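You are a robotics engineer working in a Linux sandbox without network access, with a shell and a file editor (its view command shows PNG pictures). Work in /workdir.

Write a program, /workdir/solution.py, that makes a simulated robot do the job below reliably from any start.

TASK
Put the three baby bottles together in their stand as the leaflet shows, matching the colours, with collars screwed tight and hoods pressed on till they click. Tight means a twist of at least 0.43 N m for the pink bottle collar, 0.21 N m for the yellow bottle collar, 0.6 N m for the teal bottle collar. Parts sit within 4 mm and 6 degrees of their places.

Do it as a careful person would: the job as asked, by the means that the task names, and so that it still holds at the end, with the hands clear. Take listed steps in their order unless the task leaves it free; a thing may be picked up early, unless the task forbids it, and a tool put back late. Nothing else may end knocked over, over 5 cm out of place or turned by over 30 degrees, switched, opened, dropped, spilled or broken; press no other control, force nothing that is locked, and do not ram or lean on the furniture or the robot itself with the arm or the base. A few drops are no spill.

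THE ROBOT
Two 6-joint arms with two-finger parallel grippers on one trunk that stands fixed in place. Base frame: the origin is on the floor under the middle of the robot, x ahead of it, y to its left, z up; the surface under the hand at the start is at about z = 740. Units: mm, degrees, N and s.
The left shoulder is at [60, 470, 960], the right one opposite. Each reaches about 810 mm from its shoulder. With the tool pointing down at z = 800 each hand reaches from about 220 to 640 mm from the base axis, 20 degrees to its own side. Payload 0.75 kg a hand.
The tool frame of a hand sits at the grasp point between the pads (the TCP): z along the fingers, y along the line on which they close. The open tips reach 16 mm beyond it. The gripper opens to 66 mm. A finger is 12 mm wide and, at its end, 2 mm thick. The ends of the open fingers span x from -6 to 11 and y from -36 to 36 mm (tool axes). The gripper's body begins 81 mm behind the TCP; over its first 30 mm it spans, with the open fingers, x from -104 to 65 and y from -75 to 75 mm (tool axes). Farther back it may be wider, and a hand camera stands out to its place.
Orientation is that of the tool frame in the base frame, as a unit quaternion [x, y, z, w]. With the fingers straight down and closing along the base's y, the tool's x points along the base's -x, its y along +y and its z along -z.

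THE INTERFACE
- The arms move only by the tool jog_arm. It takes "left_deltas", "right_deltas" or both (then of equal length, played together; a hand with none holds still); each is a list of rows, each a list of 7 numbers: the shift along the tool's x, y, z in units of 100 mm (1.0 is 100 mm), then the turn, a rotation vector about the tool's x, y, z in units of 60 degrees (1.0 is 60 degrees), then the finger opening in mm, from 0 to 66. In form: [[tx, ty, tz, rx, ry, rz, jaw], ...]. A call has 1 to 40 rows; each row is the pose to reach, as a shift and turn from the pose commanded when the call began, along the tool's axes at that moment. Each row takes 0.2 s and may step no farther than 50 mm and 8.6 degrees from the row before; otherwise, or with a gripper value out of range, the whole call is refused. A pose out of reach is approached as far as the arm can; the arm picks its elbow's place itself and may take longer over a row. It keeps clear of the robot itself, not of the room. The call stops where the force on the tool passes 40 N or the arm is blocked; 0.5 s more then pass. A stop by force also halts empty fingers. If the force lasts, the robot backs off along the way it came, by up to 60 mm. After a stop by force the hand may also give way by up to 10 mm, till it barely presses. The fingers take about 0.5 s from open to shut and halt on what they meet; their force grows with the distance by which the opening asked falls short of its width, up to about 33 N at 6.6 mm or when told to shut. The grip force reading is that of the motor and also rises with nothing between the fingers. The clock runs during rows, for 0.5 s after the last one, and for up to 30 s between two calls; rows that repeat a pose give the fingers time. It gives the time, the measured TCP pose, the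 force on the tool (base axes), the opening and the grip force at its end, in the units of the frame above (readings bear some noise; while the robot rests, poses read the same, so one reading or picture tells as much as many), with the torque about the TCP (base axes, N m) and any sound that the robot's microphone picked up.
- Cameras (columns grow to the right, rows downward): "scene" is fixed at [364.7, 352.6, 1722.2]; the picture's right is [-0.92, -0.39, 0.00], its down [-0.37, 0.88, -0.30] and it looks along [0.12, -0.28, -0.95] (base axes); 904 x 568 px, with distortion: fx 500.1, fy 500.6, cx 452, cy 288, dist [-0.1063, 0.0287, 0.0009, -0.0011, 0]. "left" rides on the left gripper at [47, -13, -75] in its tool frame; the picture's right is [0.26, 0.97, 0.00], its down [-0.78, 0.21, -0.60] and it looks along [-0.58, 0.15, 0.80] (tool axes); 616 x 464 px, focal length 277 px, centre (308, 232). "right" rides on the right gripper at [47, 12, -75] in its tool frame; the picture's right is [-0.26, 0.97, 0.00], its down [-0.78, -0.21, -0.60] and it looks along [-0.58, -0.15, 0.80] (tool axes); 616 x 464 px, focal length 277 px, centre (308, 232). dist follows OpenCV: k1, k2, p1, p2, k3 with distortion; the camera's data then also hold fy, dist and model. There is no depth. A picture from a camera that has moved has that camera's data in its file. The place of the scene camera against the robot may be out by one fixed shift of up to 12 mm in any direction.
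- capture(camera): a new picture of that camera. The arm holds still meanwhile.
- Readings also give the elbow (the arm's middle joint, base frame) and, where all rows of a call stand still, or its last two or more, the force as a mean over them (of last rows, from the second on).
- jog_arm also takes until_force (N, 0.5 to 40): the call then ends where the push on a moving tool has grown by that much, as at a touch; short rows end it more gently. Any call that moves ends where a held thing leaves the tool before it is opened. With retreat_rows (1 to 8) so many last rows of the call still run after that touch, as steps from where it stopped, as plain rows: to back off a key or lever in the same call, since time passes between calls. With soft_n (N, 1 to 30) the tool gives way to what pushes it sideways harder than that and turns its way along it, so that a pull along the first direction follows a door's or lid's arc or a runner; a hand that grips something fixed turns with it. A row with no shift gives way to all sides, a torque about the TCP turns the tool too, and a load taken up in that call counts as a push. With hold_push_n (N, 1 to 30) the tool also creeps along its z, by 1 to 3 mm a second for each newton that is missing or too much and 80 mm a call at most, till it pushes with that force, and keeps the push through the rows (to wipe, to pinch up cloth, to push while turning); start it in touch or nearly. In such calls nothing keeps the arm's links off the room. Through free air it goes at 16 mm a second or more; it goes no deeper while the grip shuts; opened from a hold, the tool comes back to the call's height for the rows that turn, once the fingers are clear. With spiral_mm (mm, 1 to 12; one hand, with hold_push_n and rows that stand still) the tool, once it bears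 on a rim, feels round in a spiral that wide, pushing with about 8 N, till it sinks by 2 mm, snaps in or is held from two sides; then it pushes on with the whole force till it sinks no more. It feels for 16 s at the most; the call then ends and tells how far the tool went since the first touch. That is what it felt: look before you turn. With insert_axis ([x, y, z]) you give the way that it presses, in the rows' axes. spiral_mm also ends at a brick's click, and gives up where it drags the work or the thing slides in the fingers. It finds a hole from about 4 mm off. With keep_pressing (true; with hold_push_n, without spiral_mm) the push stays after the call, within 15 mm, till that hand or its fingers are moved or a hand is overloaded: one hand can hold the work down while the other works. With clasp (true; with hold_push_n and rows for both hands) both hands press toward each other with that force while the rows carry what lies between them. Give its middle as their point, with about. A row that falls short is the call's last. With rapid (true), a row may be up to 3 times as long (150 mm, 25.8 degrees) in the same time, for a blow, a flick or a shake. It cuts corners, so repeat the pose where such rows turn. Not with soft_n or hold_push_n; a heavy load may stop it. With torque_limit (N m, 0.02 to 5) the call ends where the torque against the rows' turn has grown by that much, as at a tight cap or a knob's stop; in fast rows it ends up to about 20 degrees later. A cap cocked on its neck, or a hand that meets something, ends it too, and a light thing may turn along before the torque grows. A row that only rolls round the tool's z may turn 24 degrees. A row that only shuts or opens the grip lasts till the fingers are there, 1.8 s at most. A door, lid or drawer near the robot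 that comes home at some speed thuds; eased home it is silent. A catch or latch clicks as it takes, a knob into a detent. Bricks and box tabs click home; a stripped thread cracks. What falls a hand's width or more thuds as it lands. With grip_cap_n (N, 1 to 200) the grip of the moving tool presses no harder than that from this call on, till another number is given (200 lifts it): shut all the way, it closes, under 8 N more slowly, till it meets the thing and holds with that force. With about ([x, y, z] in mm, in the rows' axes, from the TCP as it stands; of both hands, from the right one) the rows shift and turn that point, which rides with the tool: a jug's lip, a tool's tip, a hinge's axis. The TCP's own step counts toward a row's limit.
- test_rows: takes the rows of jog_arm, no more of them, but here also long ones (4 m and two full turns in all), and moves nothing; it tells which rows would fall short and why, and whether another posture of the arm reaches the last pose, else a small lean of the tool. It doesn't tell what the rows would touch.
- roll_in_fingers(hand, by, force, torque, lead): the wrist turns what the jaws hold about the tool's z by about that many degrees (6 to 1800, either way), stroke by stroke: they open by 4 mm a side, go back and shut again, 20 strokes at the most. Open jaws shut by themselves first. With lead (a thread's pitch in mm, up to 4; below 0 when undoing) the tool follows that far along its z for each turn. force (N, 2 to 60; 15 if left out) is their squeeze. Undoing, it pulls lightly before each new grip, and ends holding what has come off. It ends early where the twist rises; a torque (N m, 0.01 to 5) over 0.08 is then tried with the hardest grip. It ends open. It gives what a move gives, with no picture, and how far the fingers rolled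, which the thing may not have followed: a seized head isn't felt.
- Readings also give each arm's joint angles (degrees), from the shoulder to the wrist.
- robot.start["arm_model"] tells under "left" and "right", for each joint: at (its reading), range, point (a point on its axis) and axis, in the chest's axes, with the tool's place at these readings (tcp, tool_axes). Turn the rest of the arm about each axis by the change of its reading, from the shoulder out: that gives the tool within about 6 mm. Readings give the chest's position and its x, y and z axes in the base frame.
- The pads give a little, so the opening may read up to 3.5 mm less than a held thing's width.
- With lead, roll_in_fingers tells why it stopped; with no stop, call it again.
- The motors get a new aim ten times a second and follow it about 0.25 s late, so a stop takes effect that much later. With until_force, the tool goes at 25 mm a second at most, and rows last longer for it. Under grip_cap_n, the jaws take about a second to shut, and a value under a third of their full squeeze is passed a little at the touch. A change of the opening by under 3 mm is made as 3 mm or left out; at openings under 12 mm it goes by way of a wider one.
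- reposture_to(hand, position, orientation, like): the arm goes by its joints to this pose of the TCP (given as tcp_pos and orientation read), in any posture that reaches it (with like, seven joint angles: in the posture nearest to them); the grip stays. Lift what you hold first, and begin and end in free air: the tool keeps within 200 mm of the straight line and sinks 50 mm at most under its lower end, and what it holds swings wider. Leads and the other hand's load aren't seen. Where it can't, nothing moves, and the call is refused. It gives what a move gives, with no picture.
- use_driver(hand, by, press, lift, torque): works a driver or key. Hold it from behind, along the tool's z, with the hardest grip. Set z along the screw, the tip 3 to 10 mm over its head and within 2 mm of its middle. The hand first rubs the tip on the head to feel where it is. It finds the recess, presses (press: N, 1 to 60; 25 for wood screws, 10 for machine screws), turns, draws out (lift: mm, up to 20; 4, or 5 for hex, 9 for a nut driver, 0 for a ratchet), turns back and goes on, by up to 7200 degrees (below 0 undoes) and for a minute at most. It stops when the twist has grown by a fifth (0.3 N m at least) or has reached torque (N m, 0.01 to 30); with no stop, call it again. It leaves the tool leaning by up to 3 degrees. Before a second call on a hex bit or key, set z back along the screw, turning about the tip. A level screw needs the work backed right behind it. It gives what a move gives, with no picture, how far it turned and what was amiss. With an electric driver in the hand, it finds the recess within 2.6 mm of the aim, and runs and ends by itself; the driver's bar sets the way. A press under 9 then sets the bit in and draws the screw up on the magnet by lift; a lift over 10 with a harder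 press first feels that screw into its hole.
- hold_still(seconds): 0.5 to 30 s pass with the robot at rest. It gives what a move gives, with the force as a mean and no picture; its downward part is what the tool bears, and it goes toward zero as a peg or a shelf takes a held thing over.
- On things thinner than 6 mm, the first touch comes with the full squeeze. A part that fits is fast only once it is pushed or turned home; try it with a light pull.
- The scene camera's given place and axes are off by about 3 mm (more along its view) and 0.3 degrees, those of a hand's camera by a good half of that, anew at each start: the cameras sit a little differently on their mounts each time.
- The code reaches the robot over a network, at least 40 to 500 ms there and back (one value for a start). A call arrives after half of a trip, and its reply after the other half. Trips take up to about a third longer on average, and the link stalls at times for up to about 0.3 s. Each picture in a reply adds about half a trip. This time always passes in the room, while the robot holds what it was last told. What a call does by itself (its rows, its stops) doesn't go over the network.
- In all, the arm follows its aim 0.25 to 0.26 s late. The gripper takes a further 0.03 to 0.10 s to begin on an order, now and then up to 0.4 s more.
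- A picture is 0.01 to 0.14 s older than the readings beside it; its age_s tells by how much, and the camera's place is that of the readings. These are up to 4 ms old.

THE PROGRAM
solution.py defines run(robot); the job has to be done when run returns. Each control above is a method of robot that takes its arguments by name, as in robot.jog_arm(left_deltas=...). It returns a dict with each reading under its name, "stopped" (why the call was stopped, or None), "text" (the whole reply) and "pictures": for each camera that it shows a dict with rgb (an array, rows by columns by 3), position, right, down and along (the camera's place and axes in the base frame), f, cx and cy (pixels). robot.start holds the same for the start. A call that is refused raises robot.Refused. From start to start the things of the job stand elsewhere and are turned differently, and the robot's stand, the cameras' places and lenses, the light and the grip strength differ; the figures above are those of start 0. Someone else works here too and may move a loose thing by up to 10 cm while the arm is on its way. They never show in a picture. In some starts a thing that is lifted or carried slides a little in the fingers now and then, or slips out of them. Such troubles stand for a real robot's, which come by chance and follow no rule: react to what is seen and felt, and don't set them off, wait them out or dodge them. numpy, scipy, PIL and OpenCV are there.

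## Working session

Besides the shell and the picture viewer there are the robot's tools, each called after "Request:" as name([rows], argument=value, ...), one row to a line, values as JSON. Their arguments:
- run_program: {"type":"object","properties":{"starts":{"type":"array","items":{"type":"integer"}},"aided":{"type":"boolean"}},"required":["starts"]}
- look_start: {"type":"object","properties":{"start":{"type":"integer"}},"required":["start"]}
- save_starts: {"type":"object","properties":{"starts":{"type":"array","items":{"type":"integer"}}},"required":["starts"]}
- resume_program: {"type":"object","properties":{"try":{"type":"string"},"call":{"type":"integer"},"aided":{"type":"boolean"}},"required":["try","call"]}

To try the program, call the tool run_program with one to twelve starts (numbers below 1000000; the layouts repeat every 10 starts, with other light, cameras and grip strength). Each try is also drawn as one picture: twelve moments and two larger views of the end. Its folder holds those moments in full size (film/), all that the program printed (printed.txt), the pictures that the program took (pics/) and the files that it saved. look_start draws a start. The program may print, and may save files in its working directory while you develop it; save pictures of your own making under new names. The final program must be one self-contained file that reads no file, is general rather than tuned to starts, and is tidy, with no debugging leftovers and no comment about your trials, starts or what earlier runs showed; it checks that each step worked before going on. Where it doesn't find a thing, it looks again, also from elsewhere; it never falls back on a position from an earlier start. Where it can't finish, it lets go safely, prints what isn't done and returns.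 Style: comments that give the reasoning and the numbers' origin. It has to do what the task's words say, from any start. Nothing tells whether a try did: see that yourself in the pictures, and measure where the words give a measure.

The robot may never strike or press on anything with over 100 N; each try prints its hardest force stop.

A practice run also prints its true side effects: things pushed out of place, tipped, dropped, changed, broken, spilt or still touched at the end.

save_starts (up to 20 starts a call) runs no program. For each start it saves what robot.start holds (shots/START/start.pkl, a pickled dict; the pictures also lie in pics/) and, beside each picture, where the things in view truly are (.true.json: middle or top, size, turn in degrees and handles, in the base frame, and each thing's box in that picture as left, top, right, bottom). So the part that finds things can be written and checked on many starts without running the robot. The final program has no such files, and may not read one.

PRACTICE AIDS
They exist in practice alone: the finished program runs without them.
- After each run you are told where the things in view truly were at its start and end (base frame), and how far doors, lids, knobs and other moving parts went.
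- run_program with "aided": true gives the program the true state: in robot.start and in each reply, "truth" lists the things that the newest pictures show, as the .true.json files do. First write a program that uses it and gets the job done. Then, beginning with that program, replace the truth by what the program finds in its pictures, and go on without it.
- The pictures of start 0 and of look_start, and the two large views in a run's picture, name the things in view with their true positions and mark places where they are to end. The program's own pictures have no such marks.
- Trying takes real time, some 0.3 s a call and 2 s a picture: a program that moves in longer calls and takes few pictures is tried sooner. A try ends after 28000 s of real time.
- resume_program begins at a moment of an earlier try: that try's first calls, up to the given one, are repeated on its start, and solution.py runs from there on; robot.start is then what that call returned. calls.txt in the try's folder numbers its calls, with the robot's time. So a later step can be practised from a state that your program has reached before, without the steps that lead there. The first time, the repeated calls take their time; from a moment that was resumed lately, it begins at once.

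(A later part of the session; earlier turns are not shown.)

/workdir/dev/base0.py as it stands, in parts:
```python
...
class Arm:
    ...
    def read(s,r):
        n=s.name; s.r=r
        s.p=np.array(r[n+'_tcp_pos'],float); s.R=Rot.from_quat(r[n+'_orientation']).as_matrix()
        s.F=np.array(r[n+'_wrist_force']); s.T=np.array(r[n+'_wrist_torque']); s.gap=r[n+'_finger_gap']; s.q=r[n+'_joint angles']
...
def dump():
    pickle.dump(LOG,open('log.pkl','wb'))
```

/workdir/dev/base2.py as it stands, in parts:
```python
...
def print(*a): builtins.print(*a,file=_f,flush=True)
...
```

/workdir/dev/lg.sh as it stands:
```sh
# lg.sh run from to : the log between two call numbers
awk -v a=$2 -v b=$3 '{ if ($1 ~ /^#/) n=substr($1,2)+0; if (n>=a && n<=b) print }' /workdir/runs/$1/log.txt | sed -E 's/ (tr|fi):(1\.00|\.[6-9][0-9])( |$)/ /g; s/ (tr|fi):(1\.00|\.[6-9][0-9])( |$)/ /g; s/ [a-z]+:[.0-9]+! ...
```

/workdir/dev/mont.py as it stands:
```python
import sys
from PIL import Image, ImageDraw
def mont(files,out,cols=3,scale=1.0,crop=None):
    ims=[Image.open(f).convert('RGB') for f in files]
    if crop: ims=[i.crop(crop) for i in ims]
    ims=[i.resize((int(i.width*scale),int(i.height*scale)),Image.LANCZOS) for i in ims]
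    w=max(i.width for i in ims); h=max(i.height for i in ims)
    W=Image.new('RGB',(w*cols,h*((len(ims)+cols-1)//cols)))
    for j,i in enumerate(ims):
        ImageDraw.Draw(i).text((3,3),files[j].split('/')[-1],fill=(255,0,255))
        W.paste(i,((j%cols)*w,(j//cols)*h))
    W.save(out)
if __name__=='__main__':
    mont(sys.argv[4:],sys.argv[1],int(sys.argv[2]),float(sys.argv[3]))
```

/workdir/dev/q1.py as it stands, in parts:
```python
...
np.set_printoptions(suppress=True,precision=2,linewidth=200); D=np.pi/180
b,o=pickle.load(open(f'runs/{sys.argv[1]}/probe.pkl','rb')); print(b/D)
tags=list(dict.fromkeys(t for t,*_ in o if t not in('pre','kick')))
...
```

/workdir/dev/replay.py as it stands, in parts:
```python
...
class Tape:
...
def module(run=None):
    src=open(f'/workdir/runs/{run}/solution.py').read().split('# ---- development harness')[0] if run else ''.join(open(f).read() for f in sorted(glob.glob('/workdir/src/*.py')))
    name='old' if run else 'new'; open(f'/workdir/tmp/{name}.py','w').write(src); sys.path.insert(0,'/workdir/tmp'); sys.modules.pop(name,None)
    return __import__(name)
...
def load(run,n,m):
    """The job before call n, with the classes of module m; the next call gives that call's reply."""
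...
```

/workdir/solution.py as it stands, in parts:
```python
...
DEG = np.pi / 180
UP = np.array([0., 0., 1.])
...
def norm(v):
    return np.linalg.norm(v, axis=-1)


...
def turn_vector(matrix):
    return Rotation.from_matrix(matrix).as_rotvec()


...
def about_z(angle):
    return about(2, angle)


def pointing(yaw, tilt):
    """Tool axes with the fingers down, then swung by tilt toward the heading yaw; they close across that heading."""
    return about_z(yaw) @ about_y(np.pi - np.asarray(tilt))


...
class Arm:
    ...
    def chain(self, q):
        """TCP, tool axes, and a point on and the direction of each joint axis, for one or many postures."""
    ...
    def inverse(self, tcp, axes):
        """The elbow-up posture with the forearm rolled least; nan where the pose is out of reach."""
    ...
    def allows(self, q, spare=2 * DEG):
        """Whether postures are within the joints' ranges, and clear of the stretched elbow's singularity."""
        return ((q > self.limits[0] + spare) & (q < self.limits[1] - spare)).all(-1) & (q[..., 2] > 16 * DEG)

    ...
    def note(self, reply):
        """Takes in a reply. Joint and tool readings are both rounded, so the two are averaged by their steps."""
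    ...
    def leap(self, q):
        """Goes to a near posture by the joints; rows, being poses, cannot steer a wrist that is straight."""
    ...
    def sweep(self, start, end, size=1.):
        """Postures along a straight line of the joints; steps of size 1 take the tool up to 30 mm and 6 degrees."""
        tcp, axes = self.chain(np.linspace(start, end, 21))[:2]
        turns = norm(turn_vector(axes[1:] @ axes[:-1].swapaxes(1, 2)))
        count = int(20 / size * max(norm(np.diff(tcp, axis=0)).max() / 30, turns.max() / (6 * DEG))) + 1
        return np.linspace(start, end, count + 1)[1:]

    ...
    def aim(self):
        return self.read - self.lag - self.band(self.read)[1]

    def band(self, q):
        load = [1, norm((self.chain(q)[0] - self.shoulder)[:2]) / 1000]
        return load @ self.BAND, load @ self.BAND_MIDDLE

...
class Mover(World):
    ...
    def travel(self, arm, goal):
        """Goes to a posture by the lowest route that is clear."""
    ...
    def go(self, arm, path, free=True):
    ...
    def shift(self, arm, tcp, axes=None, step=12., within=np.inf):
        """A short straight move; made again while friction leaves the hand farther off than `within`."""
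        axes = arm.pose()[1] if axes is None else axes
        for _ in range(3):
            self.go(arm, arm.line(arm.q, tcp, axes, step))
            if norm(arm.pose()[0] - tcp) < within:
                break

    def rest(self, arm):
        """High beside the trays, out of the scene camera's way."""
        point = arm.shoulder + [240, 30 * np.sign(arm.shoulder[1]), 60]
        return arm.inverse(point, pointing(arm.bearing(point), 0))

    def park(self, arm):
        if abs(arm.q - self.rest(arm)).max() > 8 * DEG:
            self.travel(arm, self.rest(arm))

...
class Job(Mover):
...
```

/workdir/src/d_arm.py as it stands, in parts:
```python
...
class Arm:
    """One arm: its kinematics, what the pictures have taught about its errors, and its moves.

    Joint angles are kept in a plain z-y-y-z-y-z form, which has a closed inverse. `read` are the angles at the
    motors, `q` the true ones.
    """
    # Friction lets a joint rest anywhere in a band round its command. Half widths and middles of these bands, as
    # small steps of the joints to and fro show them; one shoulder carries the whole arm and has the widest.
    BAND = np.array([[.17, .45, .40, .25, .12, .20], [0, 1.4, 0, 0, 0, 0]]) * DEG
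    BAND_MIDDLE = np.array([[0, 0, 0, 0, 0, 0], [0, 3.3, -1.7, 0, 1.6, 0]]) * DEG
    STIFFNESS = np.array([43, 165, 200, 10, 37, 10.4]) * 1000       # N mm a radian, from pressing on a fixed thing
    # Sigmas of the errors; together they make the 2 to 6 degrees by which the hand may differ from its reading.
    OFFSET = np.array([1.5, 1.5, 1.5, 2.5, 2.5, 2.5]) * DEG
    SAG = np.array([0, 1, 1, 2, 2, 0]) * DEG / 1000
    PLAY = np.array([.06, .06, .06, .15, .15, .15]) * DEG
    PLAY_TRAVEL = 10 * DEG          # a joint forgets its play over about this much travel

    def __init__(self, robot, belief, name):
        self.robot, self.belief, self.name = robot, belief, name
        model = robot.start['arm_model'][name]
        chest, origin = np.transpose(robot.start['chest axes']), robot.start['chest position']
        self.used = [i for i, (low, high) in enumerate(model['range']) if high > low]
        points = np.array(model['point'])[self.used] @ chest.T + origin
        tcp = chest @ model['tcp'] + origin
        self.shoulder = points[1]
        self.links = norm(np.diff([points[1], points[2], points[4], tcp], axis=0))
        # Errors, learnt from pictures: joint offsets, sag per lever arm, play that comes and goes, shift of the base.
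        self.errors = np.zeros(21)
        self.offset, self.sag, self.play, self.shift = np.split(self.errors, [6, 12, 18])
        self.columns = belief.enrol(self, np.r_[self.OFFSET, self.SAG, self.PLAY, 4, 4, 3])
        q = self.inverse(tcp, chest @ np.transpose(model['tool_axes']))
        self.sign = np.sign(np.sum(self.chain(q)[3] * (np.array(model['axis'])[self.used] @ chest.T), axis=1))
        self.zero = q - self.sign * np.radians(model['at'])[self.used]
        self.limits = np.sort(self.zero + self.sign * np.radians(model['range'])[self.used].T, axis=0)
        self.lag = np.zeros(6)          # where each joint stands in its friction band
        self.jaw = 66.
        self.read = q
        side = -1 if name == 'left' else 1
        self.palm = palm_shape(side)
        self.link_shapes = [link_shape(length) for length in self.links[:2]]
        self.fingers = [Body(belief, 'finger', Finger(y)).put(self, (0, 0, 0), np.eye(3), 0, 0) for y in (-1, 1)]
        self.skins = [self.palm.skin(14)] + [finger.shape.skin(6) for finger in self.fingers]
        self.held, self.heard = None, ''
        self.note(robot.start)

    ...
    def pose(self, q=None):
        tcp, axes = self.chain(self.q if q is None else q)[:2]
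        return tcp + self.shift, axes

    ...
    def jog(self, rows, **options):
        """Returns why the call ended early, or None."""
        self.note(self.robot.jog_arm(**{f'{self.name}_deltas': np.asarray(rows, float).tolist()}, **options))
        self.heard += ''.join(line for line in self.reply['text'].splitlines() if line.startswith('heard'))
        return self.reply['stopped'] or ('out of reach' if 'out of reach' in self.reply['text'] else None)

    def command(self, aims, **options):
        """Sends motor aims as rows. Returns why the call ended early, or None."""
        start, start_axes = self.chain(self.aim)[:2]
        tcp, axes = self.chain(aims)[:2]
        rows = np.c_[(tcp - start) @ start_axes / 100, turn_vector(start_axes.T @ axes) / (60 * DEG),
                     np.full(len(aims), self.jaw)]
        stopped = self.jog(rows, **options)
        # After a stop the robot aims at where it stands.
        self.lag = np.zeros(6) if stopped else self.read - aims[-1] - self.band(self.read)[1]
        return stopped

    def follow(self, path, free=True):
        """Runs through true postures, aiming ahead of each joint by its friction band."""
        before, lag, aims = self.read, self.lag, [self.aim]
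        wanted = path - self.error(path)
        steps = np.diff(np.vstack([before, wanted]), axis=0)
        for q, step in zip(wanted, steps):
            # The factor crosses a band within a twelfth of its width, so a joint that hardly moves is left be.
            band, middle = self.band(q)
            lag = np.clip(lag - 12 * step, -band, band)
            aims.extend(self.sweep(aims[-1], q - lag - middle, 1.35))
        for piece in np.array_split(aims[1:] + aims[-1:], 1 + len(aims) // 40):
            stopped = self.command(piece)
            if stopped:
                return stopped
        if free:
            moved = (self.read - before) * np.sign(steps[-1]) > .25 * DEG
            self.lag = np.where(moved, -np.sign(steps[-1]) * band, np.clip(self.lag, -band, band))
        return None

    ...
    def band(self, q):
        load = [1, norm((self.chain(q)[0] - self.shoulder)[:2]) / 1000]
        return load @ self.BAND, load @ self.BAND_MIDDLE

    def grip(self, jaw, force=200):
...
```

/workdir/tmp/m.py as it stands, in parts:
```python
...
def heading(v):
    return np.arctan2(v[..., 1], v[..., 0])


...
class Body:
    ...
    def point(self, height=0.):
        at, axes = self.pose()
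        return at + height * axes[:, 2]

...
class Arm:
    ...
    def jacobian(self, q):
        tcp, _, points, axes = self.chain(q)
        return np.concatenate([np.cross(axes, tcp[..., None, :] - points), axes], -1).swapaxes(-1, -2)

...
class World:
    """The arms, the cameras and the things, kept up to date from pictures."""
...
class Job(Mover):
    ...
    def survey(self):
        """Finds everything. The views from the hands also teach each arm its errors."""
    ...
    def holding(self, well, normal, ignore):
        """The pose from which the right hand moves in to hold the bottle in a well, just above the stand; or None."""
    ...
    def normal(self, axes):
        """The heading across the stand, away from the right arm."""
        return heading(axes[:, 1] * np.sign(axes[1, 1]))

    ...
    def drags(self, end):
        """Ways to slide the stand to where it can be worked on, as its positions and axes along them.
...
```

```bash
cd /workdir; cat > dev/x1.py <<'E'
def run(robot):
    import pickle
    j=Job(robot); out=[]; rnd=np.random.default_rng(int(robot.start['left_tcp_pos'][0]*10)); aim={}
    for a in j.arms:
        j.park(a); q=j.rest(a)+3*DEG; a.leap(q); aim[a]=a.aim; out.append(('leap',a.name,a.aim[None],a.read,a.force))
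    def cmd(tag,goals,hold=1):
        paths={a:np.vstack([a.sweep(x,y,1.3) for x,y in zip([aim[a]]+g,g)]) for a,g in goals.items()}; n=min(max(map(len,paths.values()))+hold,40); kw={}
        for a,p in paths.items():
            p=paths[a]=np.vstack([p]+[p[-1:]]*40)[:n]; s,sa=a.chain(aim[a])[:2]; t,ax=a.chain(p)[:2]
            kw[a.name+'_deltas']=np.c_[(t-s)@sa/100,turn_vector(sa.T@ax)/(60*DEG),np.full(n,66)].tolist(); aim[a]=p[-1]
        r=robot.jog_arm(**kw)
        for a in goals: a.note(r); out.append((tag if not r['stopped'] and 'out of reach' not in r['text'] else 'bad',a.name,paths[a],a.read,a.force))
        pickle.dump((robot.start['arm_model'],out),open('probe.pkl','wb'))
    def posture(a):
        while 1:
            hd=rnd.uniform(-25,25)*DEG; P=a.shoulder+about_z(hd)@[rnd.uniform(330,760),0,rnd.uniform(-40,30)]
            q=a.inverse(P,pointing(hd+rnd.uniform(-40,40)*DEG,rnd.uniform(0,55)*DEG))
            if a.allows(q,8*DEG) and 35*DEG<q[2]<125*DEG and q[4]>25*DEG: return q
    for k in range(14):
        c={a:posture(a) for a in j.arms}; cmd('go',{a:[c[a]] for a in c})
        sg=rnd.choice([-1,1],6)
        for i in range(4): cmd('rev',{a:[c[a]+sg*(-1)**i*(a.band(c[a])[0]+x*DEG) for x in(0,.3,.6)] for a in c})
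    for hold in (0,12,0,12):
        for i in range(8): cmd(f'hold{hold}',{a:[aim[a]+np.array([.5,0,0,0,0,0])*DEG] for a in c},hold)
    for i in range(10): cmd('still',{a:[aim[a]] for a in c},1)
E
cat src/*.py dev/x1.py > solution.py
```

```text
(no output)
```

Request:
run_program(starts=[4,13,27], aided=true)

```text
start 4: the program ran to its end; ended at 245 s after 116 calls; force stops 0; side effects: none; picture: runs/024_start4/film.png
truly, at the start (base frame, mm): wooden bottle stand middle [589.0, 108.0, 758.0], turned -98.0 degrees; pink baby bottle middle [541.0, 413.0, 804.0], turned -102.0 degrees; bottle teat middle [440.0, 350.0, 766.0], turned -102.0 degrees; yellow baby bottle middle [624.0, 395.0, 804.0], turned -77.0 degrees; bottle teat middle [523.0, 331.0, 766.0], turned -102.0 degrees; teal baby bottle middle [458.0, 432.0, 804.0], turned -52.0 degrees; bottle teat middle [606.0, 313.0, 766.0], turned -102.0 degrees; pink bottle collar middle [653.0, -167.0, 755.0], turned -105.0 degrees; pink bottle hood middle [468.0, -199.0, 766.0], turned -105.0 degrees; yellow bottle collar middle [489.0, -122.0, 755.0], turned -105.0 degrees; yellow bottle hood middle [550.0, -222.0, 766.0], turned -105.0 degrees; teal bottle collar middle [571.0, -144.0, 755.0], turned -105.0 degrees; teal bottle hood middle [632.0, -244.0, 766.0], turned -105.0 degrees; drying tray middle [561.0, -183.0, 747.0], turned -105.0 degrees; drying tray middle [533.0, 374.0, 747.0], turned -102.0 degrees
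truly, at the end (base frame, mm): wooden bottle stand middle [589.0, 108.0, 758.0], turned -98.0 degrees; pink baby bottle middle [541.0, 413.0, 804.0], turned -102.0 degrees; bottle teat middle [440.0, 350.0, 766.0], turned -102.0 degrees; yellow baby bottle middle [624.0, 395.0, 804.0], turned -77.0 degrees; bottle teat middle [523.0, 331.0, 766.0], turned -102.0 degrees; teal baby bottle middle [458.0, 432.0, 804.0], turned -52.0 degrees; bottle teat middle [606.0, 313.0, 766.0], turned -102.0 degrees; pink bottle collar middle [653.0, -167.0, 755.0], turned -105.0 degrees; pink bottle hood middle [468.0, -199.0, 766.0], turned -105.0 degrees; yellow bottle collar middle [489.0, -122.0, 755.0], turned -105.0 degrees; yellow bottle hood middle [550.0, -222.0, 766.0], turned -105.0 degrees; teal bottle collar middle [571.0, -144.0, 755.0], turned -105.0 degrees; teal bottle hood middle [632.0, -244.0, 766.0], turned -105.0 degrees; drying tray middle [533.0, 374.0, 747.0], turned -102.0 degrees; drying tray middle [561.0, -183.0, 747.0], turned -105.0 degrees

start 13: the program ran to its end; ended at 214 s after 116 calls; force stops 0; side effects: none; picture: runs/024_start13/film.png
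truly, at the start (base frame, mm): wooden bottle stand middle [544.0, 85.0, 758.0], turned -82.0 degrees; pink baby bottle middle [450.0, 420.0, 804.0], turned -77.0 degrees; bottle teat middle [386.0, 319.0, 766.0], turned -77.0 degrees; yellow baby bottle middle [533.0, 439.0, 804.0], turned -52.0 degrees; bottle teat middle [469.0, 338.0, 766.0], turned -77.0 degrees; teal baby bottle middle [367.0, 401.0, 804.0], turned -27.0 degrees; bottle teat middle [552.0, 357.0, 766.0], turned -77.0 degrees; pink bottle collar middle [625.0, -167.0, 755.0], turned -80.0 degrees; pink bottle hood middle [471.0, -275.0, 766.0], turned -80.0 degrees; yellow bottle collar middle [457.0, -196.0, 755.0], turned -80.0 degrees; yellow bottle hood middle [554.0, -260.0, 766.0], turned -80.0 degrees; teal bottle collar middle [541.0, -181.0, 755.0], turned -80.0 degrees; teal bottle hood middle [638.0, -246.0, 766.0], turned -80.0 degrees; drying tray middle [459.0, 381.0, 747.0], turned -77.0 degrees
truly, at the end (base frame, mm): wooden bottle stand middle [544.0, 85.0, 758.0], turned -82.0 degrees; pink baby bottle middle [450.0, 420.0, 804.0], turned -77.0 degrees; bottle teat middle [386.0, 319.0, 766.0], turned -77.0 degrees; yellow baby bottle middle [533.0, 439.0, 804.0], turned -52.0 degrees; bottle teat middle [469.0, 338.0, 766.0], turned -77.0 degrees; teal baby bottle middle [367.0, 401.0, 804.0], turned -27.0 degrees; bottle teat middle [552.0, 357.0, 766.0], turned -77.0 degrees; pink bottle collar middle [625.0, -167.0, 755.0], turned -80.0 degrees; pink bottle hood middle [471.0, -275.0, 766.0], turned -80.0 degrees; yellow bottle collar middle [457.0, -196.0, 755.0], turned -80.0 degrees; yellow bottle hood middle [554.0, -260.0, 766.0], turned -80.0 degrees; teal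 bottle collar middle [541.0, -181.0, 755.0], turned -80.0 degrees; teal bottle hood middle [638.0, -246.0, 766.0], turned -80.0 degrees; drying tray middle [548.0, -221.0, 747.0], turned -80.0 degrees; drying tray middle [459.0, 381.0, 747.0], turned -77.0 degrees; leaflet middle [815.0, 171.0, 873.0], turned -80.0 degrees

start 27: the program ran to its end; ended at 231 s after 116 calls; force stops 0; side effects: none; picture: runs/024_start27/film.png
truly, at the start (base frame, mm): wooden bottle stand middle [521.0, 39.0, 758.0], turned -102.0 degrees; pink baby bottle middle [631.0, 350.0, 804.0], turned -111.0 degrees; bottle teat middle [522.0, 301.0, 766.0], turned -111.0 degrees; yellow baby bottle middle [711.0, 320.0, 804.0], turned -86.0 degrees; bottle teat middle [602.0, 271.0, 766.0], turned -111.0 degrees; teal baby bottle middle [552.0, 380.0, 804.0], turned -61.0 degrees; bottle teat middle [681.0, 241.0, 766.0], turned -111.0 degrees; pink bottle collar middle [593.0, -229.0, 755.0], turned -80.0 degrees; pink bottle hood middle [440.0, -337.0, 766.0], turned -80.0 degrees; yellow bottle collar middle [426.0, -258.0, 755.0], turned -80.0 degrees; yellow bottle hood middle [523.0, -322.0, 766.0], turned -80.0 degrees; teal bottle collar middle [510.0, -243.0, 755.0], turned -80.0 degrees; teal bottle hood middle [607.0, -307.0, 766.0], turned -80.0 degrees; drying tray middle [517.0, -283.0, 747.0], turned -80.0 degrees
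truly, at the end (base frame, mm): wooden bottle stand middle [521.0, 39.0, 758.0], turned -102.0 degrees; pink baby bottle middle [631.0, 350.0, 804.0], turned -111.0 degrees; bottle teat middle [522.0, 301.0, 766.0], turned -111.0 degrees; yellow baby bottle middle [711.0, 320.0, 804.0], turned -86.0 degrees; bottle teat middle [602.0, 271.0, 766.0], turned -111.0 degrees; teal baby bottle middle [552.0, 380.0, 804.0], turned -61.0 degrees; bottle teat middle [681.0, 241.0, 766.0], turned -111.0 degrees; pink bottle collar middle [593.0, -229.0, 755.0], turned -80.0 degrees; pink bottle hood middle [440.0, -337.0, 766.0], turned -80.0 degrees; yellow bottle collar middle [426.0, -258.0, 755.0], turned -80.0 degrees; yellow bottle hood middle [523.0, -322.0, 766.0], turned -80.0 degrees; teal bottle collar middle [510.0, -243.0, 755.0], turned -80.0 degrees; teal bottle hood middle [607.0, -307.0, 766.0], turned -80.0 degrees; drying tray middle [517.0, -283.0, 747.0], turned -80.0 degrees; drying tray middle [617.0, 312.0, 747.0], turned -111.0 degrees
```

```bash
cd /workdir; export OMP_NUM_THREADS=1; cat > dev/q2.py <<'E'
import sys; sys.path.insert(0,'dev')
from replay import *
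m=module(); D=m.DEG; w=m.World(Tape('014_start4'))
for run in sorted(glob.glob('runs/024_*')):
    _,o=pickle.load(open(run+'/probe.pkl','rb')); print(run,sum(t=='bad' for t,*_ in o))
    for a in w.arms:
        S=[x for x in o if x[1]==a.name]
        for t in('hold0','hold12','still'):
            l=np.array([x[3][0]-x[2][-1,0] for x in S if x[0]==t])[1:]/D; print(' ',t,l.mean().round(2),l.std().round(3),end='')
        print()
        R=[(x[3],(x[3]-x[2][-1])/D,np.sign(x[2][-1]-x[2][0])) for p,x in zip(S,S[1:]) if x[0]=='rev' and p[0]=='rev']
        q,l,sg=map(np.array,zip(*R)); lever=-a.jacobian(q)[:,2]/1000
        txt=''
        for j in range(6):
            g=lever[:,j]; X=np.c_[g*0+1,-sg[:,j]] if j in(0,5) else np.c_[g*0+1,-sg[:,j],g,-sg[:,j]*abs(g)]
            b=np.linalg.lstsq(X,l[:,j],rcond=None)[0]; txt+=f' J{j+1}{b}{(l[:,j]-X@b).std():.2f}'
        print(txt.replace('0.','.').replace('  ',' '))
E
python3 dev/q2.py
```

```text
runs/024_start13 0
  hold0 -0.23 0.064  hold12 -0.29 0.081  still -0.47 0.003
 J1[.  .13].10 J2[-.19 .12 3.06 1.9 ].16 J3[-.48 .72 2.32 -.85].17 J4[ .1  .19 3.93 -.47].18 J5[.1 .2 1.14 .52].17 J6[-.01 .13].21
  hold0 -0.12 0.169  hold12 -0.02 0.1  still 0.14 0.0
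 J1[.01 .18].11 J2[-.33 .27 3.18 1.55].19 J3[ .57 .28 -.36 .51].18 J4[-.02 .15 4.59 1.04].17 J5[-.11 .27 1.9 -.74].18 J6[.01 .18].24
runs/024_start27 0
  hold0 -0.21 0.077  hold12 -0.22 0.062  still -0.38 0.004
 J1[.01 .12].06 J2[-.2  .42 2.91 1.41].12 J3[ .48 .41 -.38 .05].18 J4[ .02 .08 4.51 -.03].18 J5[-.03 .27 2.07 -.81].18 J6[.04 .08].22
  hold0 -0.29 0.086  hold12 -0.12 0.154  still 0.16 0.0
 J1[-.05 .11].08 J2[-.21 .41 2.99 1.55].12 J3[ .13 .45 .75 -.32].14 J4[-.01 .2  2.25 -1.25].21 J5[-.03 .24 .79 -.49].16 J6[-.07 .16].23
runs/024_start4 0
  hold0 -0.18 0.116  hold12 -0.17 0.152  still 0.01 0.004
 J1[.02 .15].11 J2[-.39 .35 3.22 1.34].15 J3[.19 .13 .73 .61].15 J4[-.02 .15 2.42 -1.19].21 J5[.  .13 .94 .77].18 J6[.06 .14].32
  hold0 -0.06 0.1  hold12 0.01 0.051  still 0.11 0.0
 J1[.01 .12].10 J2[.  .36 2.55 1.53].14 J3[ .18 .37 .65 -.04].22 J4[-.03 .13 1.71 -.09].20 J5[ .07 .26 -.23 -.98].15 J6[-.03 .16].28
```

```bash
cd /workdir; python3 - <<'E'
p='src/d_arm.py'; s=open(p).read()
a=s.index("    # Friction lets a joint rest"); b=s.index("    STIFFNESS")
s=s[:a]+'''    # Friction lets a joint rest anywhere in a band round its aim. Half widths and middles of these bands, as moves of
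    # the joints to and fro show them: a constant part, and a part per mm of the lever of the hand's weight.
    BAND, BAND_BY_LEVER = np.array([.135, .32, .39, .14, .19, .14]) * DEG, np.array([0, 1.55, 0, 0, 0, 0]) * DEG / 1000
    DROOP, DROOP_BY_LEVER = np.array([0, -.22, .2, 0, 0, 0]) * DEG, np.array([0, 3, .6, 3.2, 1.1, 0]) * DEG / 1000
'''+s[b:]
s=s.replace('''        load = [1, norm((self.chain(q)[0] - self.shoulder)[:2]) / 1000]
        return load @ self.BAND, load @ self.BAND_MIDDLE
''','''        lever = -self.jacobian(q)[2]
        return self.BAND + self.BAND_BY_LEVER * abs(lever), self.DROOP + self.DROOP_BY_LEVER * lever
''')
s=s.replace('''        self.lag = np.zeros(6)          # where each joint stands in its friction band
''','''        self.lag = np.zeros(6)          # where each joint stands in its friction band
        self.moves = 0                  # free moves that have borne this out since the robot last chose its own aim
''')
s=s.replace('''        self.lag = np.zeros(6) if stopped else self.read - aims[-1] - self.band(self.read)[1]
''','''        self.lag = self.read - (self.read if stopped else aims[-1]) - self.band(self.read)[1]
        self.moves *= not stopped
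''')
s=s.replace('''            moved = (self.read - before) * np.sign(steps[-1]) > .25 * DEG
            self.lag = np.where(moved, -np.sign(steps[-1]) * band, np.clip(self.lag, -band, band))
''','''            # A joint that has moved trails by its band. Each call misses by about 1 mm, so this is averaged.
            self.moves += 1
            moved = (abs(lag) >= band) & ((self.read - before) * np.sign(lag) < -.25 * DEG)
            self.lag += (np.where(moved, lag, np.clip(self.lag, -band, band)) - self.lag) / min(self.moves, 6)
''')
open(p,'w').write(s)
E
cat > dev/x1.py <<'E'
def run(robot):
    np.set_printoptions(suppress=True,precision=1,linewidth=200); f=open('log.txt','w'); say=lambda *a:print(*a,file=f,flush=True)
    j=Job(robot)
    for a in j.arms: j.park(a)
    arm=j.right; ax=pointing(70*DEG,32*DEG); P=np.array([262,110,890.]); at=lambda:arm.pose()[0]
    j.travel(arm,arm.inverse(P+30*UP,ax))
    def bob(P,ax): j.go(arm,arm.inverse(P+np.outer([8,8,4,0],UP),ax))
    E=[];D=[]
    for k in range(12):
        bob(P,ax); a=at(); E.append(a-P)
        arm.jog([[0,0,0,0,0,0,66]]*2,hold_push_n=1,insert_axis=(-UP@arm.chain(arm.aim)[1]).tolist()); D.append(at()-a); arm.moves=0
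        arm.lag=-np.sign(np.linalg.solve(arm.jacobian(arm.read),[0,0,-1,0,0,0]))*arm.band(arm.read)[0]*[0,1,1,0,1,0]
        j.shift(arm,P+30*UP,ax)
    say(arm.reply['text'][-300:]); say('land',np.array(E).T); say('creep',np.array(D).T)
    E=[];D=[]
    for k in range(16):
        bob(P,ax); a=at(); E.append(a-P); q=arm.read; b,mid=arm.band(q); e=np.eye(6)[1]
        arm.command(np.array([q-mid+e*(b[1]+t*DEG) for t in(.3,.6,.9,.9)])); D.append(at()-arm.pose(q+e*(arm.read-q)[1])[0]+UP*(at()-a)[2])
    say('land',np.array(E).T); say('lock',np.array(D).T)
    arm.jaw=0.; P=np.array([300,0,765.]); ax=pointing(60*DEG,25*DEG); j.travel(arm,arm.inverse(P+20*UP,ax))
    for n,F in((4,1),(10,1),(10,3),(10,8)):
        bob(P,ax); arm.jog([[0,0,0,0,0,0,0]]*n,hold_push_n=F,insert_axis=(-UP@arm.chain(arm.aim)[1]).tolist()); say(n,F,at(),arm.force,[l for l in arm.reply['text'].splitlines() if not l.startswith(('left_','right_','chest','clock'))])
        L=[]
        for i in range(9):
            arm.jog([[*(UP@arm.chain(arm.read)[1]*.04),0,0,0,0]]); L.append([at()[2],arm.force[2]])
        say(np.array(L).T); arm.moves=0; arm.lag=np.zeros(6); j.shift(arm,P+40*UP,ax); j.shift(arm,P+20*UP,ax)
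E
cat src/*.py dev/x1.py > solution.py
```

```text
(no output)
```

Request:
run_program(starts=[4], aided=true)

```text
start 4: the program ran to its end; ended at 225 s after 124 calls; force stops 0; side effects: none; picture: runs/025_start4/film.png
truly, at the start (base frame, mm): wooden bottle stand middle [589.0, 108.0, 758.0], turned -98.0 degrees; pink baby bottle middle [541.0, 413.0, 804.0], turned -102.0 degrees; bottle teat middle [440.0, 350.0, 766.0], turned -102.0 degrees; yellow baby bottle middle [624.0, 395.0, 804.0], turned -77.0 degrees; bottle teat middle [523.0, 331.0, 766.0], turned -102.0 degrees; teal baby bottle middle [458.0, 432.0, 804.0], turned -52.0 degrees; bottle teat middle [606.0, 313.0, 766.0], turned -102.0 degrees; pink bottle collar middle [653.0, -167.0, 755.0], turned -105.0 degrees; pink bottle hood middle [468.0, -199.0, 766.0], turned -105.0 degrees; yellow bottle collar middle [489.0, -122.0, 755.0], turned -105.0 degrees; yellow bottle hood middle [550.0, -222.0, 766.0], turned -105.0 degrees; teal bottle collar middle [571.0, -144.0, 755.0], turned -105.0 degrees; teal bottle hood middle [632.0, -244.0, 766.0], turned -105.0 degrees; drying tray middle [561.0, -183.0, 747.0], turned -105.0 degrees; drying tray middle [533.0, 374.0, 747.0], turned -102.0 degrees
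truly, at the end (base frame, mm): wooden bottle stand middle [589.0, 108.0, 758.0], turned -98.0 degrees; pink baby bottle middle [541.0, 413.0, 804.0], turned -102.0 degrees; bottle teat middle [440.0, 350.0, 766.0], turned -102.0 degrees; yellow baby bottle middle [624.0, 395.0, 804.0], turned -77.0 degrees; bottle teat middle [523.0, 331.0, 766.0], turned -102.0 degrees; teal baby bottle middle [458.0, 432.0, 804.0], turned -52.0 degrees; bottle teat middle [606.0, 313.0, 766.0], turned -102.0 degrees; pink bottle collar middle [653.0, -167.0, 755.0], turned -105.0 degrees; pink bottle hood middle [468.0, -199.0, 766.0], turned -105.0 degrees; yellow bottle collar middle [489.0, -122.0, 755.0], turned -105.0 degrees; yellow bottle hood middle [550.0, -222.0, 766.0], turned -105.0 degrees; teal bottle collar middle [571.0, -144.0, 755.0], turned -105.0 degrees; teal bottle hood middle [632.0, -244.0, 766.0], turned -105.0 degrees; drying tray middle [561.0, -183.0, 747.0], turned -105.0 degrees; drying tray middle [533.0, 374.0, 747.0], turned -102.0 degrees
```

```bash
cd /workdir; tail -n +6 runs/025_start4/log.txt | sed -E 's/ +/ /g' | cut -c1-300
```

```text
chest position: [-0.1, 0.0, 960.0]
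chest axes: [[1.0, 0.0, 0.0], [0.0, 1.0, 0.0], [0.0, 0.0, 1.0]]
land [[-0.7 0.6 -1. 0.9 2.5 0.9 -0.3 0.6 1.1 0.7 0.5 0.4]
 [-0. 0.4 0.4 1. 0.8 0. 0.3 0.3 -0.7 1.9 -0.1 -0.5]
 [-0. 1.1 0.8 2.4 1.7 -0.3 0.8 1.2 0.6 1.6 -1.4 1.2]]
creep [[ 0. 0.3 -0.1 -0.4 -0.1 -0. 0.4 -0.1 0.1 -0.7 0. 0.2]
 [-0.1 0.4 -0.2 0. -0.3 -0.5 -0.2 0.2 0.4 -0.3 0.1 -0.1]
 [-2.5 -2. -1.6 -1.8 -1.7 -1.8 -1.5 -2.5 -2.8 -3.7 -2.3 -1.4]]
land [[-0.9 -0.5 1.6 -1.4 -1.1 1.1 -0.1 -0.2 0.7 -2.6 0.6 -1.3 -0.8 1.1 1.1 -1.2]
 [ 0.4 0.9 -1. 0.3 0.4 0.4 1.1 -1.9 -0.8 0.4 0.1 1. -0.5 0. -0.8 -0.2]
 [ 2.3 0.5 -1. 0.7 1.6 0.3 -0.7 -0.8 -0.6 -0.9 0.4 0.1 -1.3 0.8 -0.9 -1. ]]
lock [[ -0.4 -0.1 -0.4 -0.4 0.1 0.1 0. 0.3 -0.1 0.1 0.1 0.2 0.2 0.1 0. 0.1]
 [ -0.3 -0.2 0.1 -0.2 -0.7 -0.2 0.6 0.2 -0.1 -0.2 0.1 0.1 -0.2 -0.4 0.1 0.2]
 [ -9.5 -11.5 -8.9 -9.2 -8.7 -9.2 -8.8 -8.4 -10.2 -11.1 -10.9 -9.7 -10.7 -11.8 -9.2 -10. ]]
4 1 [299.5 0.2 761.7] [-2.8 -4.9 3. ] ["right joints allow a turn about the tool's z of: [170.0, -100.0]"]
[[761.5 760.9 760.1 759.8 760.4 764.1 767.6 771.7 777. ]
 [ 0.7 -0.8 -3.4 -3.5 -4.9 -4.8 -4.9 -4.7 -4.8]]
10 1 [300.4 0.3 759.9] [-4.1 -7.9 7. ] ["right joints allow a turn about the tool's z of: [170.0, -100.0]"]
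[[759.9 759.8 759.9 759.8 759.8 760.5 764.3 770.4 774.3]
 [ 5.3 1.4 0.2 -1.7 -3. -4.5 -4.6 -4.9 -4.5]]
10 3 [300.2 -0.1 759.8] [-3.4 -5.9 6.2] ["right joints allow a turn about the tool's z of: [170.0, -100.0]"]
[[759.8 759.7 759.6 759.7 760.6 765.6 768.2 772.2 776.8]
 [ 3.9 0. -1.6 -4. -4.6 -5.4 -4.6 -5.2 -5.3]]
10 8 [300.1 0.2 759.8] [-4.3 -8.7 11.7] ["right joints allow a turn about the tool's z of: [170.0, -100.0]"]
[[759.9 760. 759.8 759.7 761.2 764.3 769. 772.9 776.4]
 [ 5.3 1.3 -2. -4. -4.5 -4. -5.4 -4.3 -6.1]]
```

```bash
cd /workdir; export OMP_NUM_THREADS=1; sh dev/lg.sh 021_start3 86 98 150; cat > dev/q1.py <<'E'
import sys; sys.path.insert(0,'dev')
from replay import *
m=module('021_start0'); t=Tape('021_start0'); j=m.Job(t); j.survey()
print([(x.name,x.point().round()) for x in j.trays],j.right.errors[:6]/m.DEG,j.left.errors[:6]/m.DEG)
end=min(j.stand.shape.wells[::2], key=lambda w: m.norm(j.stand.point()+j.stand.axes@w-j.left.shoulder))
for a,tu in m.islice(j.drags(end),12): print(a[-1],round(m.heading(tu[-1][:,0])/m.DEG),end=';')
print(Tape('021_start3').calls[95][2]['left_joint angles'])
E
python3 dev/q1.py
```

```text
#86 look left 0.5s pb:.79(-5.5,-5.3,0.6)<2.4/2> st:.55!268/1(-4.3,-6.3,0.0) yb:.90(-4.8,-7.2,-0.4)(-6.9,-8.2,-0.7)(-5.2,-9.0,0.1)
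#87 look right 0.2s st:.99(-4.2,-6.3,0.0) pb:.91(-5.4,-5.5,0.5)<2.4/2> yb:.77(-4.8,-7.2,-0.3) tr:.95(-4.0,-7.8,-0.8) te:.99(-3.3,-6.0,0.5) te:.99(-3.0
#88 L t=149 n=3 (264.9,103.8,858.0) q6=2 F(3,-6,-3) T(0.19,0.04,-0.03) gap 51.8 
#89 look left 0.5s st:.55!530/0(-4.2,-6.3,0.0) pb:.74(-5.6,-5.5,0.4) yb:.94(-4.8,-7.2,-0.3)
#90 look right 0.2s st:.99(-4.2,-6.3,0.0) pb:.89(-5.6,-5.5,0.4) yb:.75(-4.8,-7.2,-0.3) tr:.95(-4.0,-7.8,-0.8) te:.98(-3.3,-6.0,0.5) te:.99(-3.0,-6.9,0
#91 L t=151 n=3 (264.7,103.8,851.6) q6=2 F(-0,-0,4) T(0.27,0.09,0.02) gap 51.8 
#92 L t=153 n=4 (265.8,101.9,852.0) q6=2 F(-3,7,17) T(0.45,0.21,-0.01) gap 51.8 
#93 L t=154 n=4 (266.0,101.8,851.9) q6=2 F(-4,6,17) T(0.39,0.12,0.05) gap 51.8 
#94 look left 0.5s st:.53!557/1(-4.2,-6.3,0.0) pb:.77(-4.5,-5.5,0.8)<1.8/1> yb:.86(-4.8,-7.2,-0.3)
#95 look right 0.2s st:.99(-4.2,-6.3,0.0) pb:.90(-4.5,-5.7,0.7)<1.8/1> yb:.79(-4.8,-7.2,-0.3) tr:.95(-4.0,-7.8,-0.8) te:.98(-3.3,-5.9,0.5) te:.99(-3.0
#96 L t=156 n=3 (266.0,102.4,858.4) q6=3 F(3,-6,-2) T(0.20,0.08,0.02) gap 51.8 
#97 look left 0.4s st:.62(507.7,22.5,0.1) pb:.72(-5.5,-5.6,0.2) yb:.88(506.3,23.4,-0.3)
#98 look right 0.3s st:.13!369/2(508.0,22.5,0.1) pb:.88(-5.4,-5.6,0.1) tr:.95(-4.1,-7.8,-0.8)(506.5,23.3,-0.3) te:.98(-3.4,-5.9,0.5) te:.99(-3.1,-6.9,
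!! FAILED put the left arm cannot reach
[('tray', array([550., 342., 740.])), ('tray', array([ 514., -237.,  740.]))] [-1.8  -0.03 -0.3   4.98  0.28 -2.13] [-0.11  0.33 -0.45 -0.52 -0.98  0.26]
[60.0, 10.2, 0.0, 125.3, -0.3, 15.6, -3.1]
```

```bash
cd /workdir; python3 dev/mont.py tmp/m.jpg 2 1 runs/021_start3/ov/094.jpg runs/021_start3/ov/097.jpg; export OMP_NUM_THREADS=1; cat > dev/q1.py <<'E'
import sys; sys.path.insert(0,'dev')
from replay import *
m=module('021_start0'); t=Tape('021_start0'); j=m.Job(t); j.survey(); D=m.DEG
for yaw in (-10,0,-20):
 for dx,dy in ((0,0),(20,0),(20,20),(20,-20),(40,0)):
    at=np.array([345+dx,90+dy,740.]); ax=m.about_z(yaw*D); W=at+j.stand.shape.wells@ax.T
    ig=(j.stand,j.left,*j.left.fingers,*j.collars.values(),*j.bottles.values(),*j.teats)
    print(yaw,dx,dy,int(m.norm((W-j.left.shoulder)[:,:2]).max()),int(m.norm((W-j.right.shoulder)[:,:2]).max()),[j.holding(w,j.normal(ax),ig) is not None for w in W],end=' | ')
 print()
E
python3 dev/q1.py
```

```text
-10 0 0 542 659 [False, True, True] | -10 20 0 556 670 [True, True, True] | -10 20 20 542 687 [True, True, True] | -10 20 -20 570 654 [True, True, True] | -10 40 0 570 682 [True, True, True] | 
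0 0 0 532 672 [True, True, True] | 0 20 0 546 684 [True, True, True] | 0 20 20 532 700 [True, True, True] | 0 20 -20 560 667 [True, True, True] | 0 40 0 561 695 [True, True, True] | 
-20 0 0 550 644 [False, True, True] | -20 20 0 564 656 [True, True, True] | -20 20 20 549 672 [True, True, True] | -20 20 -20 578 640 [True, True, True] | -20 40 0 578 668 [True, True, True] | 
```

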